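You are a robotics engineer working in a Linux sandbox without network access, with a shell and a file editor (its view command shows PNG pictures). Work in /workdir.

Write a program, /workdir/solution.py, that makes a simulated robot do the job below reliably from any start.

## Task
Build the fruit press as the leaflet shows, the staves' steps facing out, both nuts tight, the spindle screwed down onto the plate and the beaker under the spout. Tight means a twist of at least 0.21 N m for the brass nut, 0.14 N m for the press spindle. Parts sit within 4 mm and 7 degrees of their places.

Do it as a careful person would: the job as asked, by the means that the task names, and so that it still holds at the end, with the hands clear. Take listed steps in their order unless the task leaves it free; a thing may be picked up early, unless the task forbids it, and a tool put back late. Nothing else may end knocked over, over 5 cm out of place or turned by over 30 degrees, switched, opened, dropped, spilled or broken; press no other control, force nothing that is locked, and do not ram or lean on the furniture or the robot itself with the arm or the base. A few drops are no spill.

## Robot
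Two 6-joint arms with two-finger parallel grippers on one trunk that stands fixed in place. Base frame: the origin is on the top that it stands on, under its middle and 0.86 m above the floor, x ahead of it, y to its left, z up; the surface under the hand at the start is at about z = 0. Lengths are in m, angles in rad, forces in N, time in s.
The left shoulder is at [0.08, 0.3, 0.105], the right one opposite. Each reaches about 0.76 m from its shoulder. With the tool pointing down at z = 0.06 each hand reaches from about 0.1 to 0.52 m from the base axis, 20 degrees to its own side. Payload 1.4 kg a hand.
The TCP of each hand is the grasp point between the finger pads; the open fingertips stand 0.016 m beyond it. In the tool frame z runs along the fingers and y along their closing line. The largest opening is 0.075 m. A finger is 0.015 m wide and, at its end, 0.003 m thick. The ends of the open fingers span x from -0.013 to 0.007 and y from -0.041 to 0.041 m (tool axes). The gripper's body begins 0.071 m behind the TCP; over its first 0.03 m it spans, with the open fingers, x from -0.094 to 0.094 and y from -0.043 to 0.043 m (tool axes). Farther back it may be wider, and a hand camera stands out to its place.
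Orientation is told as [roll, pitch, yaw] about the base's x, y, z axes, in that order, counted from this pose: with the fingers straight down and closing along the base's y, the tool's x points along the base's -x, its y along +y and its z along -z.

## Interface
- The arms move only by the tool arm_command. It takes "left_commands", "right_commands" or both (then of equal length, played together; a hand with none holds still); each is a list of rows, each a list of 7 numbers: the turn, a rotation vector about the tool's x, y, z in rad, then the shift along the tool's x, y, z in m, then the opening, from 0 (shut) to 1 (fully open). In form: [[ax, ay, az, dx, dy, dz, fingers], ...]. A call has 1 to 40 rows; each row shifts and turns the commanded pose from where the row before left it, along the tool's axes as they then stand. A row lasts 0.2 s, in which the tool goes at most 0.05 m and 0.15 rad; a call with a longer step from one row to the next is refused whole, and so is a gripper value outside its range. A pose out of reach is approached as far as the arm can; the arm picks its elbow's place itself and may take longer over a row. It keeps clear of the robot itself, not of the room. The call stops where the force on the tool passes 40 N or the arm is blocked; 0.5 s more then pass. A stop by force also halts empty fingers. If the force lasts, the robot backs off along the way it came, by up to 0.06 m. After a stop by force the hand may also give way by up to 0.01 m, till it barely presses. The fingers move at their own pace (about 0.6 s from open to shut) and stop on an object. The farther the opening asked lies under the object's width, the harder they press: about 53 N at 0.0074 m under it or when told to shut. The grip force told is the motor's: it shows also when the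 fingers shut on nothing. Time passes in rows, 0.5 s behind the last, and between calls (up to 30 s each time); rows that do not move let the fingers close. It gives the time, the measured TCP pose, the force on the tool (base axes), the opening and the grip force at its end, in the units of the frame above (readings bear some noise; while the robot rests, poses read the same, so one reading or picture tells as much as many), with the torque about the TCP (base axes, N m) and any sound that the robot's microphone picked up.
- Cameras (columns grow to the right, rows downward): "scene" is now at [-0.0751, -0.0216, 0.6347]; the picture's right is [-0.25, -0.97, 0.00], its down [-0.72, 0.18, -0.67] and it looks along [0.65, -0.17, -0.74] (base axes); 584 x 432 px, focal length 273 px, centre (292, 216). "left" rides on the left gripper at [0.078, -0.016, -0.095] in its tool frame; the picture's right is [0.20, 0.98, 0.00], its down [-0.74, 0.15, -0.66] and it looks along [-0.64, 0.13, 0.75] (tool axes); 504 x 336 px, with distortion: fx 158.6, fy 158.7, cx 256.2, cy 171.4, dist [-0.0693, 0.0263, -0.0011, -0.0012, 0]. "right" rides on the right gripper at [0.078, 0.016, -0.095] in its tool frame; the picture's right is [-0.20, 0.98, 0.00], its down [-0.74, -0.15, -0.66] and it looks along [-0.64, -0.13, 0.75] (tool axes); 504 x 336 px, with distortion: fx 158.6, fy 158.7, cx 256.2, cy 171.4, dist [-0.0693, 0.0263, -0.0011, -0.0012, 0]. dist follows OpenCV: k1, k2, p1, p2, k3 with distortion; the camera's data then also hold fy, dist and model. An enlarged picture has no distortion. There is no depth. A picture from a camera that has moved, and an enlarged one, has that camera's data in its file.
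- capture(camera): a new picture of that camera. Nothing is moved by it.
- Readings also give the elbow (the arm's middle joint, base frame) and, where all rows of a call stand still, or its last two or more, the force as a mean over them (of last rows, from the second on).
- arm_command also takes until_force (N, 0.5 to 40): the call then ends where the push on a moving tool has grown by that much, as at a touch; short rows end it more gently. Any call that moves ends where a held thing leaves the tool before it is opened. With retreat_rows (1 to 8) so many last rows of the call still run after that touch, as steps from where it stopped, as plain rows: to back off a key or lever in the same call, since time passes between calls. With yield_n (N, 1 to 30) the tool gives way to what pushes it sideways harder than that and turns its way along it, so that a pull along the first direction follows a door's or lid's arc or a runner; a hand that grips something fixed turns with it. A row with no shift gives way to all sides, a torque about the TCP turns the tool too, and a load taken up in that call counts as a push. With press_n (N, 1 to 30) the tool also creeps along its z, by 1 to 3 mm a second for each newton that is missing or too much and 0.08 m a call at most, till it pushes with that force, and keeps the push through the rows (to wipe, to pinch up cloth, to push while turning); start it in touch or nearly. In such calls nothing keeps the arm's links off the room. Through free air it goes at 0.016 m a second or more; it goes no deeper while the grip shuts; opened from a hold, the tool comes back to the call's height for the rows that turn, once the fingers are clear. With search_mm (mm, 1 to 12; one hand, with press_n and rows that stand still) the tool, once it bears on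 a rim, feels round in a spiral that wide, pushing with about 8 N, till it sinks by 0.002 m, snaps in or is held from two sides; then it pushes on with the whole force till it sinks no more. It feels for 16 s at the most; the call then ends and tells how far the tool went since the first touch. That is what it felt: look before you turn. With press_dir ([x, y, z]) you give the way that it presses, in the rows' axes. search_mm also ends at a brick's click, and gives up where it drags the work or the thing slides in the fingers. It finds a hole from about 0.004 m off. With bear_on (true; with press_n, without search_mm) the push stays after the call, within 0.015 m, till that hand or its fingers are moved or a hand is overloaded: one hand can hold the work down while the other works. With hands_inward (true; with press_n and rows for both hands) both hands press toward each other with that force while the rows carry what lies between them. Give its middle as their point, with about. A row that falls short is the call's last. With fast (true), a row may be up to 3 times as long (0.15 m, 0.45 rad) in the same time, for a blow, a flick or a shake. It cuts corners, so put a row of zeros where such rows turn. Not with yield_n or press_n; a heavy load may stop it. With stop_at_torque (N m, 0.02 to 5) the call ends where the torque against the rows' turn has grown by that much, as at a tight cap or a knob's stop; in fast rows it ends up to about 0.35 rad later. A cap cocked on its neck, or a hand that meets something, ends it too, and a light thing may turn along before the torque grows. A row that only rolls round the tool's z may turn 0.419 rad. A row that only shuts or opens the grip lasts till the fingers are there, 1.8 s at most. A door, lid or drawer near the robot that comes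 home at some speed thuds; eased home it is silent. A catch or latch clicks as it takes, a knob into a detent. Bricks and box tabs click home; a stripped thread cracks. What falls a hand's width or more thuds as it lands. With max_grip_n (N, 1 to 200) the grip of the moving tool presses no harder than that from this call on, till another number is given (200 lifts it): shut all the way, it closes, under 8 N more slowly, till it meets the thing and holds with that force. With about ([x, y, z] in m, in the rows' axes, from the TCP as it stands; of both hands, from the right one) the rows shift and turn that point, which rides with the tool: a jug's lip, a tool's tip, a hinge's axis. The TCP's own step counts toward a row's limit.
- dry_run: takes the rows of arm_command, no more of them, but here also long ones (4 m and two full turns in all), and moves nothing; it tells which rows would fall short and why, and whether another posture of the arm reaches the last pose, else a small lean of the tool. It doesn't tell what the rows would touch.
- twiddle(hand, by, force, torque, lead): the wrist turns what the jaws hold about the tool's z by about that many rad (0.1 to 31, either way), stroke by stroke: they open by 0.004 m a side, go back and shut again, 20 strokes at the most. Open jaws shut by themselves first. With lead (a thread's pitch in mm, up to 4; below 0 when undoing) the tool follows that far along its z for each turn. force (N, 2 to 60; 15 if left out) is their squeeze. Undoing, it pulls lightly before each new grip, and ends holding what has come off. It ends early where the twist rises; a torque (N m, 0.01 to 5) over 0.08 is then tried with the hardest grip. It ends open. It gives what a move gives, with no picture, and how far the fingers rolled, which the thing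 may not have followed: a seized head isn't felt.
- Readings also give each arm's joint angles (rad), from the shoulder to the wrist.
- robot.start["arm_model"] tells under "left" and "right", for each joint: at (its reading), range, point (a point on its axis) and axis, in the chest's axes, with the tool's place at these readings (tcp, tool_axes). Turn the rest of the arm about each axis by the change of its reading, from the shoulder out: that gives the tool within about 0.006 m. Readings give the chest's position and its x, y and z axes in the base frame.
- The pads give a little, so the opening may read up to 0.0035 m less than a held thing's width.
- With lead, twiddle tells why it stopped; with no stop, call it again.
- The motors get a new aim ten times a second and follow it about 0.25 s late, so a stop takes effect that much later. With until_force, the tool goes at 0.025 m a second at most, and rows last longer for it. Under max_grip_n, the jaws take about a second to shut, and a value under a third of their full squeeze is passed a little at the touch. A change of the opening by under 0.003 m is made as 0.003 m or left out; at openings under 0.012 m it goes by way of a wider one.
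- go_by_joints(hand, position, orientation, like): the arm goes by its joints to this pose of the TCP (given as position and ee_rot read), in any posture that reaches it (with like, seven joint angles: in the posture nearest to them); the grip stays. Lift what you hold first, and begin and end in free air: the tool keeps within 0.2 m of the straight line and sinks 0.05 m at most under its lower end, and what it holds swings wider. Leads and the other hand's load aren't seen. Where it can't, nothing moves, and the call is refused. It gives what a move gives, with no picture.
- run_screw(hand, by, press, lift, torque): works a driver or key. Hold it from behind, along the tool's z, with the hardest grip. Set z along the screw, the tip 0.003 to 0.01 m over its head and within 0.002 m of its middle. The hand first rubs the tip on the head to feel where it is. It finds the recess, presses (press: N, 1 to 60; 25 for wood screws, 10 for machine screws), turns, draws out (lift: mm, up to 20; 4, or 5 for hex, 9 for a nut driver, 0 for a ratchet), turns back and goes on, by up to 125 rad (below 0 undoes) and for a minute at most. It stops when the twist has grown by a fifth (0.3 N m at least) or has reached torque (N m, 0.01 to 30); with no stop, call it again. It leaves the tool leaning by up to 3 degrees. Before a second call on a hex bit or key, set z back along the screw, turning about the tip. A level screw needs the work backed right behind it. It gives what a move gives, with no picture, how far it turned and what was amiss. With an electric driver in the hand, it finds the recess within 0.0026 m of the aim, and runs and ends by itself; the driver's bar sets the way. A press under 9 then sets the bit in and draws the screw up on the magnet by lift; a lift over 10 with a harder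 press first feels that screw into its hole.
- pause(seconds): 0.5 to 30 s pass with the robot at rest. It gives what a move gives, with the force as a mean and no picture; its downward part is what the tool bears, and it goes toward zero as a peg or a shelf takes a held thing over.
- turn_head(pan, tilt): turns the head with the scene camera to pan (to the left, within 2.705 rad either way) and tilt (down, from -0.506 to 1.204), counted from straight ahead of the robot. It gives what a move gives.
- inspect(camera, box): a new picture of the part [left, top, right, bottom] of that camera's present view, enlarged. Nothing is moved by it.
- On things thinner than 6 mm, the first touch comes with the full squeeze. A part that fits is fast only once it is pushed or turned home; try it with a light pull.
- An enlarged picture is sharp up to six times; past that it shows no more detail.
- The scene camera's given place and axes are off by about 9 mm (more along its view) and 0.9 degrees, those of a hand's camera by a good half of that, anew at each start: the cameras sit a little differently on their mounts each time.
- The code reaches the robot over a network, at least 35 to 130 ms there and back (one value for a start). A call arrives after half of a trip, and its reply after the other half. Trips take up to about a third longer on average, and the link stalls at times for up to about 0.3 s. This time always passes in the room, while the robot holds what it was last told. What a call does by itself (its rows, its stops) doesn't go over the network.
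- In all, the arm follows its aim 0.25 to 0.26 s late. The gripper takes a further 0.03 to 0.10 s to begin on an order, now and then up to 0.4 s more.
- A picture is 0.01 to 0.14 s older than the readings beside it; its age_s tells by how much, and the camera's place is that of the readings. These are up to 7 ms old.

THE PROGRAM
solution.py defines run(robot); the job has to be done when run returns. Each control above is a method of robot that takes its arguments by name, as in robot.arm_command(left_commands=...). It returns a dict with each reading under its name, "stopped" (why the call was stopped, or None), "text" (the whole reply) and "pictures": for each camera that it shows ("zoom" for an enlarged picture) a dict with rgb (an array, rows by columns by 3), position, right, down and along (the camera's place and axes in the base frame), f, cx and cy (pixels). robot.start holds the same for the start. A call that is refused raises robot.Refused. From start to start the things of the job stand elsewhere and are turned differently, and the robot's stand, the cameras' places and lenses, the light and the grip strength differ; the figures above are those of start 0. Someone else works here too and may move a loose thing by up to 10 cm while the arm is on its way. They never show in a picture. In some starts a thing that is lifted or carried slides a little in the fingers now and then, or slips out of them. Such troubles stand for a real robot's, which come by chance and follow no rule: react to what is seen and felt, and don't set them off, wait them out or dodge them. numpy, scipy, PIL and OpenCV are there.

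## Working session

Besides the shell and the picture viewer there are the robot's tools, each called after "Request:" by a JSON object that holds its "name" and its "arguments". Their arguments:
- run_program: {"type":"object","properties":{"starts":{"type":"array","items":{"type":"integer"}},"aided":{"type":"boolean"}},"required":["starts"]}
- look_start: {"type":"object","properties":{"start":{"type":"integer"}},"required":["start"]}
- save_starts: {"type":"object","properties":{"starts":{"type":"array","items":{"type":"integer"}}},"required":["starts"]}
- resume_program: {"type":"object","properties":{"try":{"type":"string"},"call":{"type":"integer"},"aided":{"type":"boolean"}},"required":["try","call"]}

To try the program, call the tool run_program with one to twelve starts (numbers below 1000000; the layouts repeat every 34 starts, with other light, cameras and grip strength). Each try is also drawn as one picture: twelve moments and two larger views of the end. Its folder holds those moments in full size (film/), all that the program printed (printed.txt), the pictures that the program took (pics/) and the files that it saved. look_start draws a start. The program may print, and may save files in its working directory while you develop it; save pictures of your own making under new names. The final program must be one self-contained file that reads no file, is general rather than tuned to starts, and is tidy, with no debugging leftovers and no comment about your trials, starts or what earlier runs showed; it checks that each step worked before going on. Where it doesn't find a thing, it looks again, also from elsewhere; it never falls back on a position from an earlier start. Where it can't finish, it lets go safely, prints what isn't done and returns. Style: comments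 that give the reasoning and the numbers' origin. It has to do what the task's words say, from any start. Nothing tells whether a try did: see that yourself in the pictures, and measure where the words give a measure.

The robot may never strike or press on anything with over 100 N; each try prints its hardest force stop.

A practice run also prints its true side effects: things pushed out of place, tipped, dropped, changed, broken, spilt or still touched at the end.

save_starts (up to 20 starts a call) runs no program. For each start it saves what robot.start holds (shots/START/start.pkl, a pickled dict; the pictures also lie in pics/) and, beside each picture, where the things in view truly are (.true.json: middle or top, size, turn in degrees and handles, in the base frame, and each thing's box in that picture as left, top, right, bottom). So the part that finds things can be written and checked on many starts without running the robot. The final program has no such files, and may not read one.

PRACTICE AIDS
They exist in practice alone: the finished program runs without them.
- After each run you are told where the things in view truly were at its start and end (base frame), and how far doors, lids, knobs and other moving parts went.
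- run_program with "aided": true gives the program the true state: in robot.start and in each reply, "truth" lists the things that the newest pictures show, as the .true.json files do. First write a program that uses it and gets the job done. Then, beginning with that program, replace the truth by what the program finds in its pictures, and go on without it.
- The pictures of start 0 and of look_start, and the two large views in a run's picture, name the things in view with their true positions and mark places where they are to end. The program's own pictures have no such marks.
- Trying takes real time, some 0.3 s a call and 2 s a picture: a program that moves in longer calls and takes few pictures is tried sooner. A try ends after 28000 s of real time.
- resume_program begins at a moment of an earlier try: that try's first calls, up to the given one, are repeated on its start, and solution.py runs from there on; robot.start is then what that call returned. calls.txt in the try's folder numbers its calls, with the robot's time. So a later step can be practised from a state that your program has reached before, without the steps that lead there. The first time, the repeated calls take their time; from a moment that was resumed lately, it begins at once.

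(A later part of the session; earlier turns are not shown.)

```bash
cd /workdir && cat src/e_world.py; cat tools/dev.py; cat tools/lg
```

```text
# ---------------------------------------------------------------- what is known, and how surely

ROUND = 24  # a round thing is planned for in steps of 15 degrees


def spread(turn_degrees, shift_mm):
    """Standard deviations of a nudge; each of the two is one number or three."""
    return np.r_[np.broadcast_to(turn_degrees, 3) * DEG, np.broadcast_to(shift_mm, 3) * MM]


def carried(J, lever):
    """The Jacobian of a nudge, moved to a point that rides along at that lever."""
    return np.r_[J[:3], J[3:] + np.cross(J[:3].T, lever).T]


def both(R):
    return np.kron(np.eye(2), R)


class Belief:
    """A Kalman filter over the errors of the arms and cameras and over the poses of the things."""

    def __init__(self):
        self.frames = []
        self.P = np.zeros((0, 0))
        self.rng = np.random.default_rng(0)

    def add(self, frame, sigma):
        frame.where = slice(len(self.P), len(self.P) + len(sigma))
        self.frames.append(frame)
        self.P = np.pad(self.P, (0, len(sigma)))
        self.P[frame.where, frame.where] = np.diag(np.square(sigma))

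    def move(self, step):
        for frame in self.frames:
            frame.move(step[frame.where])

    def saved(self):
        return self.P.copy(), [(frame.value, frame.parent) for frame in self.frames]

    def restore(self, saved):
        self.P = saved[0].copy()
        for frame, state in zip(self.frames, saved[1]):
            frame.value, frame.parent = state

    def tell(self, A, miss, sigma):
        """Take in that A times the state is off by miss, give or take sigma."""
        gain = self.P @ A.T @ inv(A @ self.P @ A.T + np.diag(np.square(sigma)))
        self.move(gain @ miss)
        self.P -= gain @ A @ self.P

    def sights(self, views, things, apart=2.2):
        """Outline, Jacobian and thing for each thing that a view shows enough of."""
        solids = [solid for frame in self.frames for solid in frame.solids()]
        middles = np.array([apply(T, shape.middle()) for shape, T in solids])
        radii = np.array([shape.radius() for shape, _ in solids])
        sights = []
        for view in views:
            back = inv(view.camera.pose)
            for thing in things:
                middle, radius = apply(back @ thing.pose, thing.shape.middle()), thing.shape.radius()
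                if middle[2] > 2 * radius and not view.holds(middle, -2 * radius * view.f / middle[2]):
                    continue
                between = Balls(np.c_[apply(back, middles), radii + radius]).crossed(middle[None], np.zeros(3))[0]
                blockers = [(solids[i][0], back @ solids[i][1]) for i in np.flatnonzero(between)]
                outline = Outline(view, thing.shape, back @ thing.pose, blockers, apart)
                if outline.weight.sum() > 3:
                    sights.append((outline, thing.jacobian_from(view.camera), thing))
        return sights

    def doubt(self, outline, A):
        """How far, in m, the outline may be off across its edges."""
        J = outline.jacobian(outline.pose)
        return np.sqrt(((J @ (A @ self.P @ A.T)) * J).sum(1).mean()) / outline.zoom

    def hunt(self, sights):
        """Try thousands of likely states, ever closer round the best; gives the step to that one."""
        A = max(sights, key=lambda s: s[0].weight.sum() * self.doubt(s[0], s[1]))[1]
        root = np.linalg.cholesky(A @ self.P @ A.T + 1e-14 * np.eye(6))
        steps = self.P @ A.T @ inv(root).T
        weights = np.sqrt([outline.weight.sum() for outline, _, _ in sights])
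        weights /= weights.sum()
        slack = 0.8 * weights @ [self.doubt(outline, A) for outline, A, _ in sights]
        tries = self.rng.normal(size=(1500, 6)) * self.rng.uniform(0.3, 1.6, (1500, 1))
        for width in (0.4, 0.28, 0.18, 0.1, 0.06, 0.0):
            score = -0.003 * (tries ** 2).sum(1)
            for (outline, A, _), weight in zip(sights, weights):
                poses = nudged(outline.pose, tries @ (A @ steps).T)
                score += weight * outline.scores(poses, max(slack, 0.5 * MM), int(160 * weight) + 5)
            best = tries[np.argsort(-score)[:30]]
            tries = np.r_[best, np.repeat(best, 20, 0) + width * self.rng.normal(size=(600, 6))]
            slack *= 0.62
        return steps @ best[:5].mean(0) if best[:5].std(0).max() < 0.5 else steps @ best[0]

    def fit(self, views, things, faith=1.0):
        """Lay the things' outlines onto the views' edges. Gives, for each thing that shows, the
        share of its outline that has an edge under it and the length of that outline.
        With a faith under 1 the result is only a first guess, and most of the doubt stays."""
        sights = self.sights(views, things)
        if not sights:
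            return {}
        doubt = np.average([self.doubt(o, A) for o, A, _ in sights], weights=[o.weight.sum() for o, _, _ in sights])
        total = np.zeros(len(self.P))
        if doubt > 0.8 * MM:
            total = self.hunt(self.sights(views, things, 0))
            self.move(total)
        for _ in range(4):
            sights = self.sights(views, things) if total.any() else sights
            step, after, support = self.refine(sights, total, faith)
            self.move(step)
            total += step
            if all(abs(o.jacobian(o.pose) @ (A @ step)).mean() < o.blur() for o, A, _ in sights):
                break
        self.P = (after + after.T) / 2
        return {thing: (found / length, length) for thing, (found, length) in support.items()}

    def refine(self, sights, so_far, faith):
        """Robust least squares, ever stricter about which edges count."""
        used = np.flatnonzero(sum(abs(A).sum(0) for _, A, _ in sights))
        cross, step = self.P[:, used], np.zeros(len(self.P))
        for outline, _, _ in sights:
            outline.measure(int(8 * outline.blur() + 1))
        for scale in (3.5, 3.0, 2.4, 1.8, 1.4, 1.1, 1.0):
            H, pull, support = np.zeros((len(used),) * 2), np.zeros(len(used)), {}
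            for outline, A, thing in sights:
                T = nudged(outline.pose, A @ step)
                miss, trust = outline.misses(T, scale * outline.blur())
                w = trust * outline.weight
                support[thing] = support.get(thing, 0) + np.array([w.sum(), outline.weight.sum()])
                # Neighbouring points share their errors, so a whole outline counts as a few dozen.
                w = w / (1 + w.sum() / 30) / (0.5 * scale * outline.blur() * thing.roughness) ** 2
                J = outline.jacobian(T)
                H += A[:, used].T @ (J.T @ (J * w[:, None])) @ A[:, used]
                pull += A[:, used].T @ (J.T @ (w * miss))
            pull += H @ (so_far + step)[used]
            step = cross @ np.linalg.solve(np.eye(len(H)) + H @ cross[used], pull) - so_far
        return step, self.P - cross @ np.linalg.solve(np.eye(len(H)) / faith + H @ cross[used], H @ cross.T), support


class Frame:
    """An uncertain pose in the axes of a parent, which is another frame or, if None, the base."""

    def __init__(self, belief, parent, local, sigma):
        self.belief, self.parent, self.value = belief, parent, local
        belief.add(self, sigma)

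    @property
    def pose(self):
        return self.parent.pose @ self.value if self.parent else self.value

    def move(self, step):
        self.value = nudged(self.value, step)

    def solids(self):
        return []

    def jacobian(self):
        if not self.parent:
            J, axes = np.zeros((6, len(self.belief.P))), np.eye(3)
        else:
            axes = self.parent.pose[:3, :3]
            J = carried(self.parent.jacobian(), axes @ self.value[:3, 3])
        J[:, self.where] = both(axes)
        return J

    def jacobian_from(self, other):
        """How this frame is nudged, as seen from the other, when the state changes."""
        if not other:
            return self.jacobian()
        T = other.pose
        return both(T[:3, :3].T) @ (self.jacobian() - carried(other.jacobian(), self.pose[:3, 3] - T[:3, 3]))

    def loosen(self, sigma, axes=np.eye(3), pivot=None):
        """It may have moved by so much about and along axes through a pivot, all in the base frame."""
        R = both(axes) if pivot is None else carried(both(axes), self.pose[:3, 3] - pivot)
        R = both(self.parent.pose[:3, :3].T) @ R if self.parent else R
        self.belief.P[self.where, self.where] += R @ np.diag(np.square(sigma)) @ R.T

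    def put(self, parent, local, sigma, axes=np.eye(3)):
        self.parent, self.value = parent, local
        self.belief.P[self.where] = self.belief.P[:, self.where] = 0
        self.loosen(sigma, axes)

    def hand_to(self, parent):
        """From now on it rides with that parent."""
        F = np.eye(len(self.belief.P))
        F[self.where] = self.jacobian_from(parent)
        self.belief.P = F @ self.belief.P @ F.T
        self.parent, self.value = parent, inv(parent.pose) @ self.pose if parent else self.pose


class Thing(Frame):
    """A thing that looks the same in so many turns about its upright; roughness is that of its model."""

    def __init__(self, belief, name, shape, turns=1, roughness=1.0):
        super().__init__(belief, None, np.eye(4), np.zeros(6))
        self.name, self.shape, self.roughness = name, shape, roughness
        self.round, self.alike = turns == ROUND, rot_z(np.arange(turns) * 2 * np.pi / turns)
        self.found = False
        self.down = -UP

    def move(self, step):
        spin = self.value[:3, 2] * (self.value[:3, 2] @ step[:3]) * self.round
        super().move(step - np.r_[spin, 0, 0, 0])

    def put(self, parent, local, sigma, axes=np.eye(3)):
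        super().put(parent, local, sigma, axes)
        self.found = True

    def solids(self):
        return [(self.shape, self.pose)] if self.found else []

    def corners(self):
        return apply(self.pose, self.shape.corners())


# A joint truly stands at its reading plus an offset, a sag for each N m of weight on it, its
# backlash (taken up by the weight, or else by the last move) and some play that changes as it moves.
# The arm's foot may be tilted. The sizes come from fitting this model to pictures of the stand.
OFFSET = np.array([1.2, 1.0, 1.4, 1.8, 1.8, 1.8]) * DEG
SAG, SAG_SPREAD = np.array([0, 0.04, 0.03, 0.33, 0.65, 0]) * DEG, np.array([0, 0.02, 0.03, 0.12, 0.25, 0]) * DEG
LOADED_SLACK, TRAILING_SLACK = np.array([[0, 0.15, 0.15, 0.15, 0.07, 0], [0.15, 0.02, 0.02, 0.02, 0.04, 0.04]]) * DEG
PLAY = np.array([0.08, 0.06, 0.06, 0.09, 0.12, 0.15]) * DEG
FOOT, FOOT_SPREAD = spread((0, -1, 0), 0), spread((0.4, 0.6, 0), 3)
# The parts' masses in kg and the motors' stiffness in N m a rad, both from how far a laden arm droops.
MASSES = {"sieve": 0.28, "beam": 0.38, "hoop": 0.15, "spindle": 0.1}
STIFFNESS = np.array([160.0, 160.0, 160.0, 10.0, 10.0, 10.0])
# A moving joint trails its command by about so many rad.
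FRICTION = np.array([0.005, 0.007, 0.009, 0.007, 0.008, 0.007])


class Arm(Frame):
    """The frame of a tool as it truly lies. Postures are true joint angles unless called readings."""

    def __init__(self, belief, hand, start):
        self.foot = Frame(belief, None, nudged(shift(*shoulder(hand)), FOOT), FOOT_SPREAD)
        super().__init__(belief, None, np.r_[np.zeros(6), SAG, np.zeros(6)], np.r_[OFFSET, SAG_SPREAD, PLAY])
        self.hand, self.readings, self.slack = hand, read_joints(start, hand), np.zeros(6)
        self.mount = inv(forward(hand, self.readings)) @ camera_pose(start["pictures"][hand])
        self.camera = Frame(belief, self, self.mount, spread(0.6, 4.5))
        self.fingers = {side: Thing(belief, "finger", finger_shape(side)) for side in (1, -1)}
        self.palm, self.held = palm_shape(), None
        self.read(start)
        self.aim, self.opening = read_pose(start, hand), self.width
        self.barred = np.full((1, 6), 9.0)

    def read(self, reply):
        self.moved_to(read_joints(reply, self.hand))
        self.width = reply[self.hand + "_width"]
        for side, finger in self.fingers.items():
            finger.put(self, shift(y=side * self.width / 2), spread(0.01, (0.05, 0.3, 0.05)), self.pose[:3, :3])

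    def moved_to(self, readings):
        kept = np.exp(-norm(readings - self.readings) / 0.25)
        play, P = slice(self.where.stop - 6, self.where.stop), self.belief.P
        P[play] *= kept
        P[:, play] *= kept
        P[play, play] += np.diag(PLAY ** 2) * (1 - kept ** 2)
        self.value = np.r_[self.value[:12], self.value[12:] * kept]
        self.slack = self.slack_after(readings - self.readings)
        self.readings, self.torques = readings, self.weight_on_joints(readings)

    def slack_after(self, turns):
        return np.clip(self.slack - turns, -TRAILING_SLACK, TRAILING_SLACK)

    def weight_on_joints(self, readings):
        return gravity_torques(self.hand, readings, MASSES.get(self.held.name, 0) if self.held else 0)

    def strain(self, times):
        """A touch or a load bends the joints unseen, by so many times their play."""
        play = slice(self.where.stop - 6, self.where.stop)
        self.belief.P[play, play] += np.diag((times * PLAY) ** 2)

    def error(self, torques):
        return (self.value[:6] + self.value[6:12] * torques + self.value[12:]
                + self.slack + LOADED_SLACK * np.tanh(torques / 0.03))

    def readings_at(self, postures):
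        return postures - self.error(self.weight_on_joints(postures - self.error(self.torques)))

    def aims_along(self, postures):
        """The commands under which the arm passes these postures, for all its friction and its load."""
        leads = [np.zeros(6)]
        for step in np.diff(postures, axis=0, prepend=[self.posture]):
            leads.append(np.clip(leads[-1] + step, -FRICTION, FRICTION))
        droop = (self.weight_on_joints(postures) - gravity_torques(self.hand, postures)) / STIFFNESS
        return list(forward(self.hand, self.readings_at(postures) - droop + leads[1:]))

    def posture_for(self, tools):
        return inverse(self.hand, shift(*shoulder(self.hand)) @ inv(self.foot.pose) @ tools)

    def frames_at(self, postures):
        return links(self.hand, postures, self.foot.pose)

    @property
    def posture(self):
        return self.readings + self.error(self.torques)

    @property
    def frames(self):
        return remembered_links(self.hand, tuple(self.posture), tuple(self.foot.pose.flat))

    @property
    def pose(self):
        return self.frames[6]

    def move(self, step):
        self.value = self.value + step

    def jacobian(self):
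        J = carried(self.foot.jacobian(), (self.pose - self.foot.pose)[:3, 3])
        by_joint = arm_jacobian(self.hand, self.frames)
        J[:, self.where] = np.c_[by_joint, by_joint * self.torques, by_joint]
        return J

    def solids(self):
        motor = moved_balls(self.pose, BODY_BALLS[BODY_BALLS[:, 3] > 0.03])
        return [(self.palm, self.pose), (ball_shape(np.r_[arm_balls(self.frames), motor]), np.eye(4))]


@functools.lru_cache(16)
def remembered_links(hand, q, foot):
    return links(hand, q, np.reshape(foot, (4, 4)))


def ball_shape(balls):
    shape = Shape()
    shape.solids.append(Balls(balls))
    return shape




# ---- practice only: logging, overlays, saved states
import pickle as _pk, time as _time, os as _o
np.set_printoptions(precision=1, suppress=True, linewidth=220)
cv2.setNumThreads(1)
U = np.array([1 / DEG] * 3 + [1000] * 3)
_T0 = _time.time()
_J = []
def note(*a):
    j = _J[0]
    with open('log.txt', 'a') as f: print('%d %.0f/%.0f/%.0f' % (j.robot.calls, j.reply['time'], _time.time() - _T0, _time.process_time()), *a, file=f)
def overlay(B, v, things):
    im = cv2.convertScaleAbs(v.rgb[..., ::-1], alpha=1.1)
    for o, _, t in B.belief.sights([v], things, 0):
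        for u in np.rint(o.uv).astype(int): im[u[1], u[0]] = (0, 0, 255) if t.name != 'stand' else (255, 0, 255)
    return im
def state_of(j):
    F = j.belief.frames
    def enc(v):
        if isinstance(v, Frame): return ('F', F.index(v))
        if isinstance(v, list): return ('L', [enc(x) for x in v])
        if isinstance(v, dict): return ('D', [(enc(k), enc(x)) for k, x in v.items()])
        return ('V', v)
    keep = 'down barred slack value parent found readings torques width aim opening held seat'.split()
    return dict(P=j.belief.P.copy(), calls=j.robot.calls, frames=[{k: enc(getattr(f, k)) for k in keep if hasattr(f, k)} for f in F],
                job={k: enc(getattr(j, k)) for k in ('lost', 'seats', 'tight') if hasattr(j, k)})
def set_state(j, s):
    F = j.belief.frames
    def dec(v): return F[v[1]] if v[0] == 'F' else [dec(x) for x in v[1]] if v[0] == 'L' else {dec(k): dec(x) for k, x in v[1]} if v[0] == 'D' else v[1]
    j.belief.P = s['P'].copy()
    for f, d in zip(F, s['frames']):
        for k, v in d.items(): setattr(f, k, dec(v))
    for k, v in s['job'].items(): setattr(j, k, dec(v))
def mark(name):
    _pk.dump(state_of(j), open('state_%d.pkl' % j.robot.calls, 'wb'))
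def wrap(cls, name):
    def deco(f):
        old = getattr(cls, name); setattr(cls, name, lambda self, *a, **k: f(old, self, *a, **k))
    return deco
@wrap(Eyes, 'picture')
def _(old, self, name, box):
    v = old(self, name, box); v.call, v.name = self.robot.calls, name
    return v
@wrap(Belief, 'fit')
def _(old, self, views, things, *a, **k):
    self.last = old(self, views, things, *a, **k)
    return self.last
@wrap(Eyes, 'confirm')
def _(old, self, views, wanted, others=(), **k):
    if not _J: return old(self, views, wanted, others, **k)
    cam = views[-1].camera if views else self.head
    T = [inv(cam.pose) @ t.pose for t in wanted]
    if views and KEEP_LOOKS:
        s = state_of(self); F = self.belief.frames
        s.update(views=[(v.call, v.name) for v in views], wanted=[F.index(t) for t in wanted], others=[F.index(t) for t in others])
        _pk.dump(s, open('look_%04d.pkl' % views[-1].call, 'wb'))
    r = old(self, views, wanted, others, **k)
    note('look', ''.join(v.name[0] for v in views), 'MISSING' if r else '', ' '.join('%s %.2f/%d' % (t.name, *s) for t, s in self.belief.last.items() if t in wanted),
         '|', ' '.join('%.2f' % s[0] for t, s in self.belief.last.items() if t not in wanted), *[gap(cam.pose @ A, t.pose) * U for A, t in zip(T, wanted)])
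    if views and OVERLAYS:
        ims = [overlay(self, v, [*wanted, *others]) for v in views]; h = max(i.shape[0] for i in ims)
        cv2.imwrite('o_%04d.jpg' % views[-1].call, np.hstack([np.pad(i, ((0, h - i.shape[0]), (0, 0), (0, 0))) for i in ims]), [1, 93])
    return r
@wrap(Motion, 'send')
def _(old, self, arm, aims, **o):
    q0 = arm.readings; r = ''
    try: return old(self, arm, aims, **o)
    except Stopped as e: r = str(e)[:300]; raise
    finally:
        R = self.reply; h = arm.hand
        extra = [l for l in R['text'].split('\n') if not l.startswith(('time', 'left_', 'right_', 'chest', 'head')) and 'joints allow' not in l]
        if _J:
            import sys; f = sys._getframe(2); who = f.f_code.co_name + '<' + f.f_back.f_code.co_name
            p = (inv(self.stand.pose) @ (arm.held.pose if arm.held else arm.pose @ PINCH))[:3, 3]
            note(' ', h[0], who, len(aims), {k: (np.round(v, 2).tolist()) for k, v in o.items() if k != 'press_dir'} or '', 'at', p * 1e3, 'lead', gap(forward(h, arm.readings), arm.aim) * U, 'F', R[h + '_force'], 'M', R[h + '_wrist_torque'], 'w %.1f' % (arm.width * 1e3), R[h + '_gripper_force'], r, ' '.join(extra)[:300] if not r else '')
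            with open('sends.txt', 'a') as f: print(self.robot.calls, SIDE[h], int(bool(arm.held)), *np.r_[q0, arm.readings, inverse(h, arm.aim), R[h + '_wrist_torque'], R[h + '_force']].round(5), file=f)
@wrap(Motion, 'slide')
def _(old, self, arm, tool, point=np.eye(4), *a, **k):
    old(self, arm, tool, point, *a, **k); note('     miss', self.miss(arm, tool, point) * U)
@wrap(Motion, 'sink')
def _(old, self, arm, *a):
    r = old(self, arm, *a); note('   SINK', np.r_[a[0][2, 3], a[2:]] * 1e3, 'behind %.1f' % (r * 1e3)); return r
@wrap(Planner, 'plan')
def _(old, self, things, places):
    t, m = old(self, things, places); z = m.grip.tool[:3, 2]
    note('PLAN', t.name, self.parts.index(t), m.arm.hand, 'score %.2f' % m.score, 'home' if m.home else 'spot %s' % (m.place[-1][:3, 3] * 1e3), 'w %.0f tilt %.0f' % (m.grip.width * 1e3, np.arccos(-z[2]) / DEG), (m.grip.tool @ PINCH)[:3, 3] * 1e3)
    return t, m
@wrap(Hands, 'watch_joint')
def _(old, self, arm, point, slip):
    old(self, arm, point, slip); t = arm.held; T = inv(self.stand.pose @ self.goal) @ t.pose @ point
    note('JOINT', slip, t.name, np.r_[T[:2, 2], yaw_of(T), T[:3, 3]] * U, 'pinch', (inv(t.value) @ PINCH)[:3, 3] * 1e3)
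@wrap(Job, 'install')
def _(old, self, things, seat, *a):
    self.goal = seat; t0 = _time.time(); _N.clear(); t = old(self, things, seat, *a); T = inv(seat) @ t.value
    note('SEAT', t.name, np.r_[T[:2, 2], yaw_of(T), T[:3, 3]] * U); print(t.name[:2] * (t.name != 'stave') + ''.join(_N).replace('.', '').replace('P', '') + str(_N.count('.')), end=' '); mark(t.name); return t
_N = []
def _count(cls, name, letter):
    wrap(cls, name)(lambda old, self, *a, **k: (_N.append(letter), old(self, *a, **k))[1])
_count(Hands, 'pick', 'P'); _count(Hands, 'set_down', 'D'); _count(Hands, 'watch_joint', '.'); _count(Eyes, 'find', 'F')
@wrap(Trouble, '__init__')
def _(old, self, *a):
    old(self, *a)
    if _J: note('TROUBLE', *a); _N.append('!'); _pk.dump(state_of(_J[0]), open('trouble_%d.pkl' % _J[0].robot.calls, 'wb'))
@wrap(Screws, 'tighten')
def _(old, self, arm, thing, span):
    mark('snug ' + thing.name); slide, T0, rec = self.slide, arm.pose, []
    def spy(*a):
        slide(*a); R = self.reply; h = arm.hand
        rec.append('%.1f:%.2f' % (-yaw_of(arm.pose @ inv(T0)) / DEG, (R[h + '_wrist_torque'] + np.cross((arm.pose - thing.pose)[:3, 3], R[h + '_force']))[2]))
    self.slide = spy
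    try: return old(self, arm, thing, span)
    finally: del self.slide; note('TIGHTEN', thing.name, *rec); print('T' + rec[-1] if rec else '', end=' ')
@wrap(Screws, 'longest_stroke')
def _(old, self, *a):
    r = old(self, *a); note('STROKE', r[0].hand, r[2] / DEG, np.arccos(-r[1].tool[2, 2]) / DEG); return r
@wrap(Bench, 'search')
def _(old, self, t, views, *a):
    r = old(self, t, views, *a)
    if _J: note('SEARCH', t.name, len(views), '%.2f' % r, t.pose[:3, 3] * 1e3, 'lean %.0f' % (lean_of(t.pose) / DEG))
    return r
@wrap(Job, '__init__')
def _(old, self, robot):
    now = robot.start
    if RESUME and now['time'] > 1: robot.start = _pk.load(open(_o.path.dirname(RESUME) + '/start.pkl', 'rb'))
    old(self, robot); _pk.dump(robot.start, open('start.pkl', 'wb')); _J[:] = [self]
    if RESUME and now['time'] > 1:
        s = _pk.load(open(RESUME, 'rb')); set_state(self, s); robot.calls = s['calls']; self.take_in(now); self.prepare = lambda: None
@wrap(Job, 'prepare')
def _(old, self): old(self); mark('prepared')
#!/bin/bash
# lg RUN START from to [width] [grep]
awk -v a=$3 -v b=$4 '$1>=a&&$1<=b' /workdir/runs/$1_start$2/log.txt | grep -v " miss " | grep -E "${6:-.}" | sed 's/ lead .* F / F /; s/ M \[[^]]*\]//; s/  */ /g; s/ [0-9]*\/[0-9]*\/[0-9]* / /; s/<_//; s/, / /g' | cut -c1-${5:-150}
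```

```bash
cd /workdir && cat src/f_bench.py src/i_plan.py
```

```text
# ---------------------------------------------------------------- finding the things

# The ways in which a part can rest: which of its directions points down, and after how many
# degrees about the upright it looks the same again (0: always). The spindle leans on knob and tip.
UPRIGHT = (0, 0, -1)
RESTS = {"stave": [(UPRIGHT, 360), ((1, 0, 0), 360), ((-1, 0, 0), 360), ((0, 1, 0), 360), ((0, -1, 0), 360)],
         "hoop": [(UPRIGHT, 180)],
         "sieve": [(UPRIGHT, 0), ((1, 0, 0), 360)],
         "plate": [(UPRIGHT, 0), ((0.67, 0, 0.74), 360)],
         "beam": [(UPRIGHT, 180), ((1, 0, 0), 360)],
         "nut": [(UPRIGHT, 0), ((1, 0, 0), 360)],
         "spindle": [((*polar(0.968, roll), -0.25), 360) for roll in (0, 30)] + [((0, 0, 1), 60)],
         "beaker": [(UPRIGHT, 0), ((1, 0, 0), 360)]}
# An outline that lies on its thing has an edge under 0.5 to 0.9 of its length, a misplaced one under 0.3.
SEEN, WELL_SEEN = 0.35, 0.58
# Clutter is easily taken for the outlines of these two, so they have to show a further sign.
SIGNS = {"nut": View.brass, "spindle": View.thread}
LEANS = np.array([(0, 0)] + [polar(np.tan(a * DEG), d) for a in (4, 8, 12, 16, 21, 27) for d in range(0, 360, 20)])


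def level(turn_degrees, shift_mm):
    """The spread of a thing that stands flat on something known."""
    return spread((0, 0, turn_degrees), (shift_mm, shift_mm, 0))


def resting(down):
    """The turn that makes this direction of a part point down."""
    down = unit(np.array(down, float))
    return pose(turn(unit(np.cross(down, -UP) + [1e-9, 0, 0]) * np.arccos(-down[2])))


def sign(thing, view, poses):
    return SIGNS[thing.name](view, poses) if thing.name in SIGNS else np.ones(len(poses))


def likeness(thing, views):
    """1 where any of the views shows the thing's sign at least half clearly, down to 0 where none does."""
    return min(2 * max(sign(thing, view, (inv(view.camera.pose) @ thing.pose)[None])[0] for view in views), 1)


class Bench:
    """The things on the bench and the cameras that see them."""

    def __init__(self, robot):
        self.robot, self.belief = robot, Belief()
        belief = self.belief
        self.arms = {hand: Arm(belief, hand, robot.start) for hand in SIDE}
        self.head = Frame(belief, None, camera_pose(robot.start["pictures"]["scene"]), np.zeros(6))
        self.cameras = {"scene": self.head, **{hand: arm.camera for hand, arm in self.arms.items()}}
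        self.stand = Thing(belief, "stand", stand_shape())
        self.mats = [Thing(belief, "mat", mat_shape(side), 1, 2.5) for side in SIDE]
        stave, nut = stave_shape(), nut_shape()
        self.staves = [Thing(belief, "stave", stave) for _ in range(10)]
        self.hoop = Thing(belief, "hoop", hoop_shape(), 2)
        self.sieve = Thing(belief, "sieve", sieve_shape(), ROUND)
        self.plate = Thing(belief, "plate", plate_shape(), ROUND)
        self.beam = Thing(belief, "beam", beam_shape(), 2)
        self.nuts = [Thing(belief, "nut", nut, ROUND, 1.3) for _ in range(2)]
        self.spindle = Thing(belief, "spindle", spindle_shape(), 6, 1.5)
        self.beaker = Thing(belief, "beaker", beaker_shape(), ROUND)
        self.parts = [*self.staves, self.hoop, self.sieve, self.plate, self.beam, self.beaker, self.spindle, *self.nuts]
        self.fixed = [self.stand, *self.mats]
        self.surroundings, self.trunk = surroundings_shape(), trunk_shape()

    def scenery(self):
        return [(self.surroundings, self.mats[0].pose)] * self.mats[0].found + [(self.trunk, np.eye(4))]

    def heights(self):
        """A map of what things can rest on, in squares of 2 mm from x = 0 and y = -0.8 m on."""
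        top = np.zeros((800, 400), np.float32)
        layers = [(apply(thing.pose, solid.corners), solid) for thing in self.fixed + self.parts
                  if thing.found and (thing in self.fixed or thing.parent in self.fixed) for solid in thing.shape.solids]
        for corners, solid in sorted(layers, key=lambda layer: layer[0][:, 2].max()):
            outline = cv2.convexHull(np.rint((corners[:, :2] + [0, 0.8]) / (2 * MM)).astype(np.int32))
            cv2.drawContours(top, [outline], 0, float(corners[:, 2].max()), 2 if solid.bore > 0.02 else -1)
        return lambda p: top[np.rint(p[..., 1] / (2 * MM) + 400).astype(int).clip(0, 799),
                             np.rint(p[..., 0] / (2 * MM)).astype(int).clip(0, 399)]

    @staticmethod
    def settled(thing, poses, height_at):
        """The poses let down onto what is under them, leaning so that their middle lies lowest."""
        middle = thing.shape.middle()
        low = thing.shape.edges[thing.shape.edges[:, 6] == 0, :3] - middle
        low = low[np.argsort(low @ poses[0, 2, :3], kind="stable")[:len(low) // 4]]
        low = low[::1 + len(low) // 30] @ np.swapaxes(poses[:, :3, :3], 1, 2)
        centres = poses[:, :3, :] @ np.r_[middle, 1]
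        ground = height_at(low + centres[:, None])
        needed = ((ground - low[..., 2])[..., None] - low[..., :2] @ LEANS.T).max(1)
        lean = LEANS[(needed + 0.002 * norm(LEANS, axis=1)).argmin(1)] * (np.ptp(ground, axis=1) > MM)[:, None]
        centres[:, 2] = needed.min(1)
        return pose(turn(np.c_[lean[:, 1], -lean[:, 0], 0 * lean[:, 0]]) @ poses[:, :3, :3], centres) @ shift(*-middle)

    def in_sight(self, points, eyes, ignored):
        """For each eye, which of the points no solid hides."""
        seen = np.ones((len(eyes), len(points)), bool)
        for shape, T in [solid for frame in self.belief.frames if frame not in ignored for solid in frame.solids()]:
            local = apply(inv(T), points)
            seen &= [~shape.hides(local, eye) for eye in apply(inv(T), eyes)]
        return seen

    def open_to(self, view, thing, places):
        """The places that nothing hides. Where other brass or the mash shows, a nut could not be told."""
        eye = view.camera.pose[:3, 3]
        for part, height, radius in [(self.beam, BUSH_HEIGHT, 22), (self.sieve, MASH_HEIGHT, 48),
                                     *((nut, 8, 16) for nut in self.nuts)]:
            if thing in self.nuts and part.found:
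                decoy = Balls(np.r_[apply(part.pose, UP * height * MM), radius * MM][None])
                places = places[~decoy.hides(2 * places - eye, eye)]
        return places[self.in_sight(places, [eye], [part for part in self.parts if part.parent is thing])[0]]

    def candidates(self, thing, views, rests, area, step, height_at, yaws=None):
        """The poses in the area at which the views show most of the thing's outline."""
        middle, radius, low, high = thing.shape.middle(), thing.shape.radius(), area.min(0), area.max(0)
        grid = np.mgrid[low[0]:high[0]:step, low[1]:high[1]:step, 0:1].reshape(3, -1).T
        grid[:, 2] = height_at(grid)
        grid = grid[clearance(np.c_[grid + 0.02 * UP, 0 * grid[:, 0]][:, None], self.scenery(), MM) > -0.03]
        scored = []
        for down, period in rests:
            lying = resting(down) @ shift(*-middle)
            places = grid - UP * min(apply(lying, solid.corners)[:, 2].min() for solid in thing.shape.solids)
            count = int(period * DEG * radius / (1.5 * step)) + 1
            for view in views:
                back = inv(view.camera.pose)
                here = self.open_to(view, thing, places[view.holds(apply(back, places))])
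                for yaw in (np.arange(count) * period * DEG / count if yaws is None else yaws) if len(here) else ():
                    turned = rot_z(yaw) @ lying
                    poses = pose(back[:3, :3] @ turned[:3, :3], apply(back, here + turned[:3, 3]))
                    poses = poses[sign(thing, view, poses) > 0.35]
                    if len(poses):
                        central = pose(poses[0, :3, :3], poses[:, :3, 3].mean(0))
                        outline = Outline(view, thing.shape, central, [(thing.shape, central)], 0, whole=True)
                        poses = poses[np.argsort(-outline.scores(poses, 0.7 * step, 17))[:len(poses) // 12 + 20]]
                        score = outline.scores(poses, 0.7 * step) * sign(thing, view, poses)
                        scored += [(score[i], view.camera.pose @ poses[i]) for i in np.argsort(-score)[:40]]
        best = []
        for _, T in sorted(scored, key=lambda pair: -pair[0])[:600]:
            if len(best) < 8 and all(abs(apply(T, thing.shape.corners()) - apply(B, thing.shape.corners())).max()
                                     > 0.6 * radius for B in best):
                best.append(T)
        return best

    def best_fit(self, thing, views, guesses, faith=1.0):
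        """Keep the guess, a pose with its spread, that fits best; gives how well."""
        before, best = self.belief.saved(), (0.0, self.belief.saved())
        for T, sigma in guesses:
            thing.put(None, T, np.zeros(6))
            thing.loosen(sigma, pivot=apply(T, thing.shape.middle()))
            support, length = self.belief.fit(views, [thing], faith).get(thing, (0, 0))
            score = support * length / (length + 5) * likeness(thing, views)
            if score > best[0] and self.has_room(thing):
                best = score, self.belief.saved()
            self.belief.restore(before)
        thing.found = best[0] > SEEN
        self.belief.restore(best[1] if thing.found else before)
        return best[0]

    def has_room(self, thing):
        """False where it would lie inside another thing, or is that thing itself."""
        points = apply(thing.pose, thing.shape.edges[:, :3] * 0.9 + 0.1 * thing.shape.middle())
        others = [(other.shape, other.pose) for other in self.fixed + self.parts if other.found and other is not thing]
        gaps = clearance(np.c_[points, 0 * points[:, 0]][:, None], others + self.scenery(), MM)
        return np.mean(gaps < -0.4 * MM) < 0.4 and np.mean(gaps < -2.5 * MM) < 0.1 and not any(
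            other.found and other is not thing and norm(other.corners().mean(0) - points.mean(0)) < 0.013
            for other in self.parts if other.name == thing.name)

    def guesses(self, thing, views, rests, area):
        """The best candidates, each let down onto what is under it, with its spread."""
        height_at, rng = self.heights(), self.belief.rng
        step, middle = np.clip(thing.shape.radius() / 10, 3 * MM, 5 * MM), thing.shape.middle()
        guesses = []
        for T in self.candidates(thing, views, rests, area, step, height_at)[:8 if thing.name in SIGNS else 4]:
            T = T @ shift(*middle)
            view = max(views, key=lambda v: -norm(v.pixels((inv(v.camera.pose) @ T)[:3, 3]) - v.size / 2))
            back = inv(view.camera.pose)
            for sigma, slack in ((spread((0, 0, 6), 5), 2 * MM), (spread((0, 0, 2), 1.5), MM)):
                level = nudged(T, rng.normal(size=(250, 6)) * sigma)
                poses = back @ self.settled(thing, level @ shift(*-middle), height_at)
                outline = Outline(view, thing.shape, poses[0], [(thing.shape, poses[0])], 0, whole=True)
                score = outline.scores(poses, slack) * (0.3 + sign(thing, view, poses)).clip(0, 1)
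                T = level[score.argmax()]
            rest = view.camera.pose @ poses[score.argmax()]
            flat = abs(rest[2, :3] - T[2, :3]).max() < 0.01 and thing is not self.spindle
            guesses.append((rest, spread((2, 2, 4), (3, 3, 1)) if flat else spread(8, (5, 5, 3))))
        return guesses

    def search(self, thing, views, area, hints=()):
        """Find a part that rests anywhere among the points of the area, or sticks near one of the hinted poses.
        The larger round parts nearly always stand upright, which is far quicker to try."""
        before, rests = self.belief.saved(), RESTS[thing.name]
        hinted = [(T, spread((3, 3, 8), (2, 2, 5))) for T in hints]
        for some in [rests[:1]] * (thing.round and thing.name not in SIGNS) + [rests]:
            self.belief.restore(before)
            thing.found = False
            score = self.best_fit(thing, views, self.guesses(thing, views, some, area) + hinted)
            if score > WELL_SEEN:
                break
        return score

    def find_stand(self, view):
        self.stand.found = False
        guesses = self.candidates(self.stand, [view], [(UPRIGHT, 0)], np.array([(0.2, -0.35), (0.6, 0.35)]), 7 * MM,
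                                  lambda p: 0, np.arange(-40, 41, 5) * DEG)
        return self.best_fit(self.stand, [view], [(T, level(4, 30)) for T in guesses[:3]], 0.005) > SEEN

    def find_mats(self, views):
        """The mats lie side by side with the stand between them; the staves stand between rails."""
        stand, (left, right), fit = self.stand, self.mats, self.belief.fit
        fit(views, [stand], 0.02)
        left.put(stand, shift(0.05, 0.272), spread((0, 0, 2), (25, 6, 0)), stand.pose[:3, :3])
        left.hand_to(None)
        for i, stave in enumerate(self.staves):
            stave.put(left, shift((i // 5 - 0.5) * 0.067, (2 - i % 5) * 0.052, MAT_TOP * MM), level(1, 0.6))
        for faith in (0.001, 0.02):
            fit(views, [left, *self.staves], faith)
        right.put(left, shift(0, -0.544), level(0.3, 6))
        self.beam.put(right, shift(0.0335, 0, 0.022), level(0.5, 1))
        self.hoop.put(left, shift(-0.1465, 0.04, 0.02), level(2, 1.5))
        for faith in (0.001, 0.02):
            fit(views, [right, self.beam], faith)
        fit(views, [self.hoop], 0.02)
        return fit(views, [thing for thing in self.fixed + self.parts if thing.found])


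# ---------------------------------------------------------------- choosing how to carry a part

# A grip is the tool's pose in the part's axes, the part's width there and a liking from 0 to 1.
# A place is the list of poses that a part passes on its way in: the first in free air, the last at rest.
Grip = collections.namedtuple("Grip", "tool width liking")
Move = collections.namedtuple("Move", "score arm grip place home")
# The fingers come in by so much wider than the part, and from so high; they leave with less to spare.
SPARE, HOVER, RELEASE = 15 * MM, 25 * MM, 8 * MM


def grips(point, headings, tilts, best_tilt, width, liking=1.0):
    """Grips at a point (mm). The fingers lean from straight down toward a heading (degrees), and
    close across it. The hand's camera hangs under them, or rides on top where the tilt is negative."""
    return [Grip(shift(*np.multiply(point, MM)) @ rot_z(heading * DEG) @ rot_y(-tilt * DEG) @ FINGERS_DOWN @ inv(PINCH),
                 width * MM, liking / (1 + ((tilt - best_tilt) / 50) ** 2)) for heading in headings for tilt in tilts]


# The wrist cannot point straight down at the press's height, so all grips are tilted.
GRIPS = {
    "stave": (grips((3, 0, 73), (90, -90), [*range(-30, 65, 5), -90, -60, -45, 80, 100, 120], 28, 8.7)
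              + grips((2, 0, 72), (0, 180), range(-30, 61, 10), 30, 23.8, 0.5)
              + grips((-3, 0, 50), (0,), range(40, 141, 10), 60, 23.8, 0.3)
              + grips((3, 0, 50), (180,), range(40, 141, 10), 60, 23.8, 0.3)
              + grips((-3, 0, 50), (180,), range(-120, -29, 15), -45, 23.8, 0.3)
              + grips((3, 0, 50), (0,), range(-120, -29, 15), -45, 23.8, 0.3)),
    "hoop": grips((0, 69, 8), (90, -90), range(-40, 56, 5), 25, 7.6),
    "sieve": grips((0, 39.9, 76), (0, 180), range(10, 81, 10), 35, 3.4),
    "plate": grips((0, 0, 28), (0,), range(10, 81, 5), 30, 22),
    "beam": ([grip for y, liking in ((0, 1.0), (14, 0.9), (28, 0.8), (50, 0.5))
              for grip in grips((0, y, 9), (90, -90), range(10, 66, 5), 40, 28.4, liking)]
             + grips((0, 0, 26.5), range(0, 180, 15), range(30, 51, 5), 35, 24.2, 0.4)),
    "nut": grips((0, 0, 12), (0,), range(10, 101, 5), 40, 28.2),
    "spindle": grips((0, 0, 83), range(0, 60, 15), range(-120, 121, 10), 60, 50),
    "beaker": grips((0, 0, 32), (0,), range(0, 61, 10), 30, 54) + grips((0, 25.4, 35), (0, 180), range(0, 51, 10), 25, 3.2, 0.6),
}


def from_above(T, height=HOVER):
    return np.stack([shift(z=height) @ T, T], -3)


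class Planner(Eyes):
    def ease(self, arm, thing, places, table, spare):
        """For each place, each of the thing's alike turns and each grip of the table: from 0, where
        the arm cannot do it, to the grip's liking, where joints and fingers have room to spare."""
        tools = np.moveaxis(places[:, :, None, None] @ thing.alike[:, None] @ np.array([g.tool for g in table]), 1, 3)
        postures = arm.posture_for(tools)
        widths, likings = np.array([grip[1:] for grip in table]).T
        score, obstacles = np.zeros(tools.shape[:3]), self.obstacles(arm, [thing], True)
        for width in set(widths):
            ok = (freedom(postures).min(-1) > 0) & (widths == width)
            if ok.any():
                free = freedom(arm.readings_at(postures[ok])).min(-1)
                room = np.concatenate([self.room(arm, some, width + spare, obstacles, 4 * MM) for some in np.array_split(
                    postures[ok].reshape(-1, 6), 1 + ok.sum() // 200)]).reshape(len(free), -1).min(-1)
                score[ok] = (1 - np.exp((0.04 - free).clip(None, 0) / 0.12)) * np.sqrt(room.clip(0) / (4 * MM))
                # Reaching far across is disliked, and so is a posture that has failed before.
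                first = postures[ok][:, 0]
                score[ok] *= (1 - 0.4 * (first[:, 0] - 0.7).clip(0)) * 0.2 ** (cdist(first, arm.barred) < 0.25).sum(1)
        return score * likings

    def holds(self, thing):
        """For each arm the grips by which it has the thing or could take it, liked as they are easy."""
        if isinstance(thing.parent, Arm):
            return {thing.parent: [Grip(inv(thing.value), thing.parent.width, 1.0)]}
        table, holds = GRIPS[thing.name], {}
        lift = 2 * HOVER if thing is self.spindle and lean_of(thing.pose) < 0.5 else HOVER
        for arm in self.arms.values():
            ease = self.ease(arm, thing, from_above(thing.pose, lift)[None], table, SPARE)[0].T
            holds[arm] = [Grip(thing.alike[e.argmax()] @ grip.tool, grip.width, e.max())
                          for grip, e in zip(table, ease) if e.any()]
        return holds

    def best_move(self, thing, holds, places, worth=None):
        """The easiest move to one of the places; those with a worth are stops on the way."""
        best = Move(0.0, None, None, None, False)
        for arm, table in holds.items():
            if table and len(places):
                score = self.ease(arm, thing, places, table, RELEASE if worth is None else SPARE)
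                score *= 1 if worth is None else worth[:, None, None]
                p, a, g = np.unravel_index(score.argmax(), score.shape)
                if score.max() > best.score:
                    best = Move(score.max(), arm, table[g], places[p] @ thing.alike[a], worth is None)
        return best

    def spots(self, thing):
        """Free, flat places where the thing can be set down, upright or the way it last lay."""
        rng, height_at, count = self.belief.rng, self.heights(), 2500
        downs = [down for down, _ in RESTS[thing.name]]
        last = max(downs, key=lambda down: (thing.alike[:, :3, :3] @ down @ thing.down).max())
        skin, obstacles = thing.shape.skin()[::4], self.obstacles(self.arms["left"], [thing])[:-1]
        spots = []
        for down in {downs[0], downs[0] if thing.round else last}:
            lying = resting(down) @ shift(*-thing.shape.middle())
            corners = np.concatenate([apply(lying, solid.corners) for solid in thing.shape.solids])
            footprint = np.mgrid[-1:1:9j, -1:1:9j, 0:1].reshape(3, -1).T * (abs(corners).max(0) + 8 * MM)
            floors = pose(place=rng.uniform((0.14, -0.42, 0), (0.46, 0.42, 0), (count, 3))) @ rot_z(rng.uniform(0, 7, count))
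            ground = height_at(footprint @ np.swapaxes(floors[:, :3, :3], 1, 2) + floors[:, None, :3, 3])
            floors[:, 2, 3] = ground[:, 0] - corners[:, 2].min()
            poses = floors[(np.ptp(ground, axis=1) < MM) & (ground[:, 0] < (BOARD_TOP + 1) * MM)][:500] @ lying
            clear = clearance(moved_balls(shift(z=0.02) @ poses, skin), obstacles, 0.012) >= 0.012 if len(poses) else []
            spots += list(poses[clear][:max(240 // len(thing.alike), 25)])
        return from_above(np.reshape(spots, (-1, 4, 4)))

    def onward(self, thing, spots, places):
        """For each spot, how easily the thing then goes on to one of the places."""
        worth = np.zeros(len(spots))
        for arm in self.arms.values() if len(spots) and len(places) else ():
            ease = self.ease(arm, thing, places, GRIPS[thing.name], RELEASE).max((0, 1))
            table = [GRIPS[thing.name][i]._replace(liking=ease[i]) for i in np.argsort(-ease)[:12] if ease[i] > 0]
            if table:
                worth = np.maximum(worth, self.ease(arm, thing, spots, table, SPARE).max((1, 2)))
        return worth

    def plan(self, things, places):
        """Which of the things to move next, and how: straight to one of the places or, where that is
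        awkward, to a spot from which another grip or the other arm does better."""
        holds = {thing: self.holds(thing) for thing in things}
        moves = {thing: self.best_move(thing, holds[thing], places) for thing in things}
        chosen = max(things, key=lambda thing: moves[thing].score)
        if moves[chosen].score > 0.2:
            return chosen, moves[chosen]
        # The detour is spent on the one that is least likely to go straight anywhere else.
        likings = {thing: [grip.liking for table in holds[thing].values() for grip in table] for thing in things}
        thing = max(things, key=lambda thing: (min(max(likings[thing], default=0), 0.25), -sum(likings[thing])))
        spots = self.spots(thing)
        for _ in range(2):
            worth = self.onward(thing, spots, places)
            relay = self.best_move(thing, holds[thing], spots[worth > 0], worth[worth > 0])
            if moves[chosen].score > 0.3 * relay.score:
                return chosen, moves[chosen]
            if relay.score > 0:
                return thing, relay
            places = spots[worth > 0.3 * worth.max(initial=0)][:40]
        if not thing.parent:
            self.find([thing], [thing.pose])
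        raise Trouble("no grip takes the %s to its place" % thing.name)
```

```bash
cd /workdir && for k in 0 1 2 3 7 8 11 12 14 15; do echo "== $k"; grep -E "TROUBLE" runs/014_start$k/log.txt | sed 's/ [0-9]*\/[0-9]*\/[0-9]* TROUBLE//' | cut -c1-75 | head -14; done
```

```text
== 0
456 the stave does not come up
958 the right arm was stopped: out of reach
1115 the right arm was stopped: stopped in row 9 (right hand): the force on
1196 the right arm was stopped: stopped in row 9 (right hand): the force on
1279 the right arm was stopped: stopped in row 9 (right hand): the force on
1371 the right arm was stopped: stopped in row 11 (right hand): the force o
1449 the right arm was stopped: stopped in row 10 (right hand): the force o
1528 the right arm was stopped: stopped in row 10 (right hand): the force o
1604 the right arm was stopped: stopped in row 8 (right hand): the force on
1688 the right arm was stopped: stopped in row 9 (right hand): the force on
1769 the right arm was stopped: stopped in row 9 (right hand): the force on
1808 the hoop does not come to sit in its place
1925 the sieve does not go in
2007 the sieve does not go in
== 1
965 the left arm was stopped: stopped in row 9 (left hand): the torque grew
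1003 the nut does not come up
1017 the nut does not come up
1033 the nut does not come up
1047 the nut does not come up
1199 the left arm was stopped: stopped in row 11 (left hand): the torque gr
1251 the right arm was stopped: stopped in row 6 (right hand): the held thi
1260 the spindle is not where it should be
1321 the right arm was stopped: out of reach
1324 the right arm was stopped: stopped in row 19 (right hand): the held th
1451 the spindle is nowhere to be seen
1542 the right arm was stopped: stopped in row 10 (right hand): the torque 
== 2
913 the stave does not go in
1177 the stave does not come up
1190 the stave does not come up
1222 the stave does not come to sit in its place
1265 the hoop does not come up
1286 the right arm was stopped: stopped in row 1 (right hand): the force on
1393 the right arm was stopped: stopped in row 8 (right hand): the force on
1502 the hoop does not go in
1509 the right arm was stopped: out of reach
1509 no grip takes the hoop to its place
1509 no grip takes the hoop to its place
1509 no grip takes the hoop to its place
1509 no grip takes the hoop to its place
1509 no grip takes the hoop to its place
== 3
950 no grip takes the stave to its place
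987 no grip takes the stave to its place
1029 no grip takes the stave to its place
1071 no grip takes the stave to its place
1112 no grip takes the stave to its place
1154 no grip takes the stave to its place
1191 no grip takes the stave to its place
1226 the fingers missed the stave
1227 the left arm was stopped: out of reach
1273 no grip takes the stave to its place
1520 the hoop does not go in
1610 the right arm was stopped: stopped in row 7 (right hand): the force on
1696 the right arm was stopped: stopped in row 9 (right hand): the force on
1785 the right arm was stopped: stopped in row 8 (right hand): the force on
== 7
734 the right arm was stopped: stopped in row 6 (right hand): the force on 
807 the right arm was stopped: stopped in row 19 (right hand): the force on
881 the right arm was stopped: stopped in row 19 (right hand): the force on
955 the right arm was stopped: stopped in row 9 (right hand): the force on 
1035 the right arm was stopped: stopped in row 7 (right hand): the force on
1116 the right arm was stopped: stopped in row 7 (right hand): the force on
1198 the right arm was stopped: stopped in row 7 (right hand): the force on
1280 the right arm was stopped: stopped in row 7 (right hand): the force on
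1362 the right arm was stopped: stopped in row 7 (right hand): the force on
1386 the hoop does not come to sit in its place
1475 the sieve does not go in
1558 the sieve does not go in
1642 the right arm was stopped: stopped in row 14 (right hand): the held th
1771 the sieve is not where it should be
== 8
119 the right arm was stopped: out of reach
== 11
623 no grip takes the stave to its place
642 no grip takes the stave to its place
660 no grip takes the stave to its place
679 no grip takes the stave to its place
698 no grip takes the stave to its place
717 no grip takes the stave to its place
745 no grip takes the stave to its place
765 no grip takes the stave to its place
785 no grip takes the stave to its place
805 no grip takes the stave to its place
914 the hoop does not go in
999 the left arm was stopped: stopped in row 9 (left hand): the force on th
1082 the left arm was stopped: stopped in row 9 (left hand): the force on t
1173 the left arm was stopped: stopped in row 7 (left hand): the force on t
== 12
1111 the fingers missed the nut
1123 the right arm was stopped: stopped in row 3 (right hand): the torque g
1210 no grip takes the nut to its place
1229 no grip takes the nut to its place
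1248 no grip takes the nut to its place
1267 no grip takes the nut to its place
1286 no grip takes the nut to its place
1305 no grip takes the nut to its place
1324 no grip takes the nut to its place
1344 no grip takes the nut to its place
1364 no grip takes the nut to its place
1383 no grip takes the nut to its place
1504 the left arm was stopped: stopped in row 7 (left hand): the torque gre
1625 the right arm was stopped: stopped in row 3 (right hand): the torque g
== 14
335 the right arm is too short
787 the right arm was stopped: stopped in row 17 (right hand): the arm was 
834 the beam does not come up
856 the beam does not come up
955 the nut is not where it should be
1150 the right arm was stopped: stopped in row 12 (right hand): the torque 
1235 the right arm was stopped: stopped in row 23 (right hand): the torque 
1357 the left arm was stopped: stopped in row 12 (left hand): the torque gr
1432 the spindle is not where it should be
1497 the spindle does not come up
1510 the spindle does not come up
1597 the left arm was stopped: stopped in row 5 (left hand): the torque gre
1669 the right arm was stopped: stopped in row 3 (right hand): the torque g
1732 the right arm was stopped: stopped in row 5 (right hand): the torque g
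== 15
626 the left arm was stopped: out of reach
627 the left arm was stopped: out of reach
628 the left arm was stopped: out of reach
629 the left arm was stopped: out of reach
630 the left arm was stopped: out of reach
631 the left arm was stopped: out of reach
632 the left arm was stopped: out of reach
633 the left arm was stopped: out of reach
634 the left arm was stopped: out of reach
635 the left arm was stopped: out of reach
636 the left arm was stopped: out of reach
657 something is in the left arm's way
659 something is in the left arm's way
660 something is in the left arm's way
```

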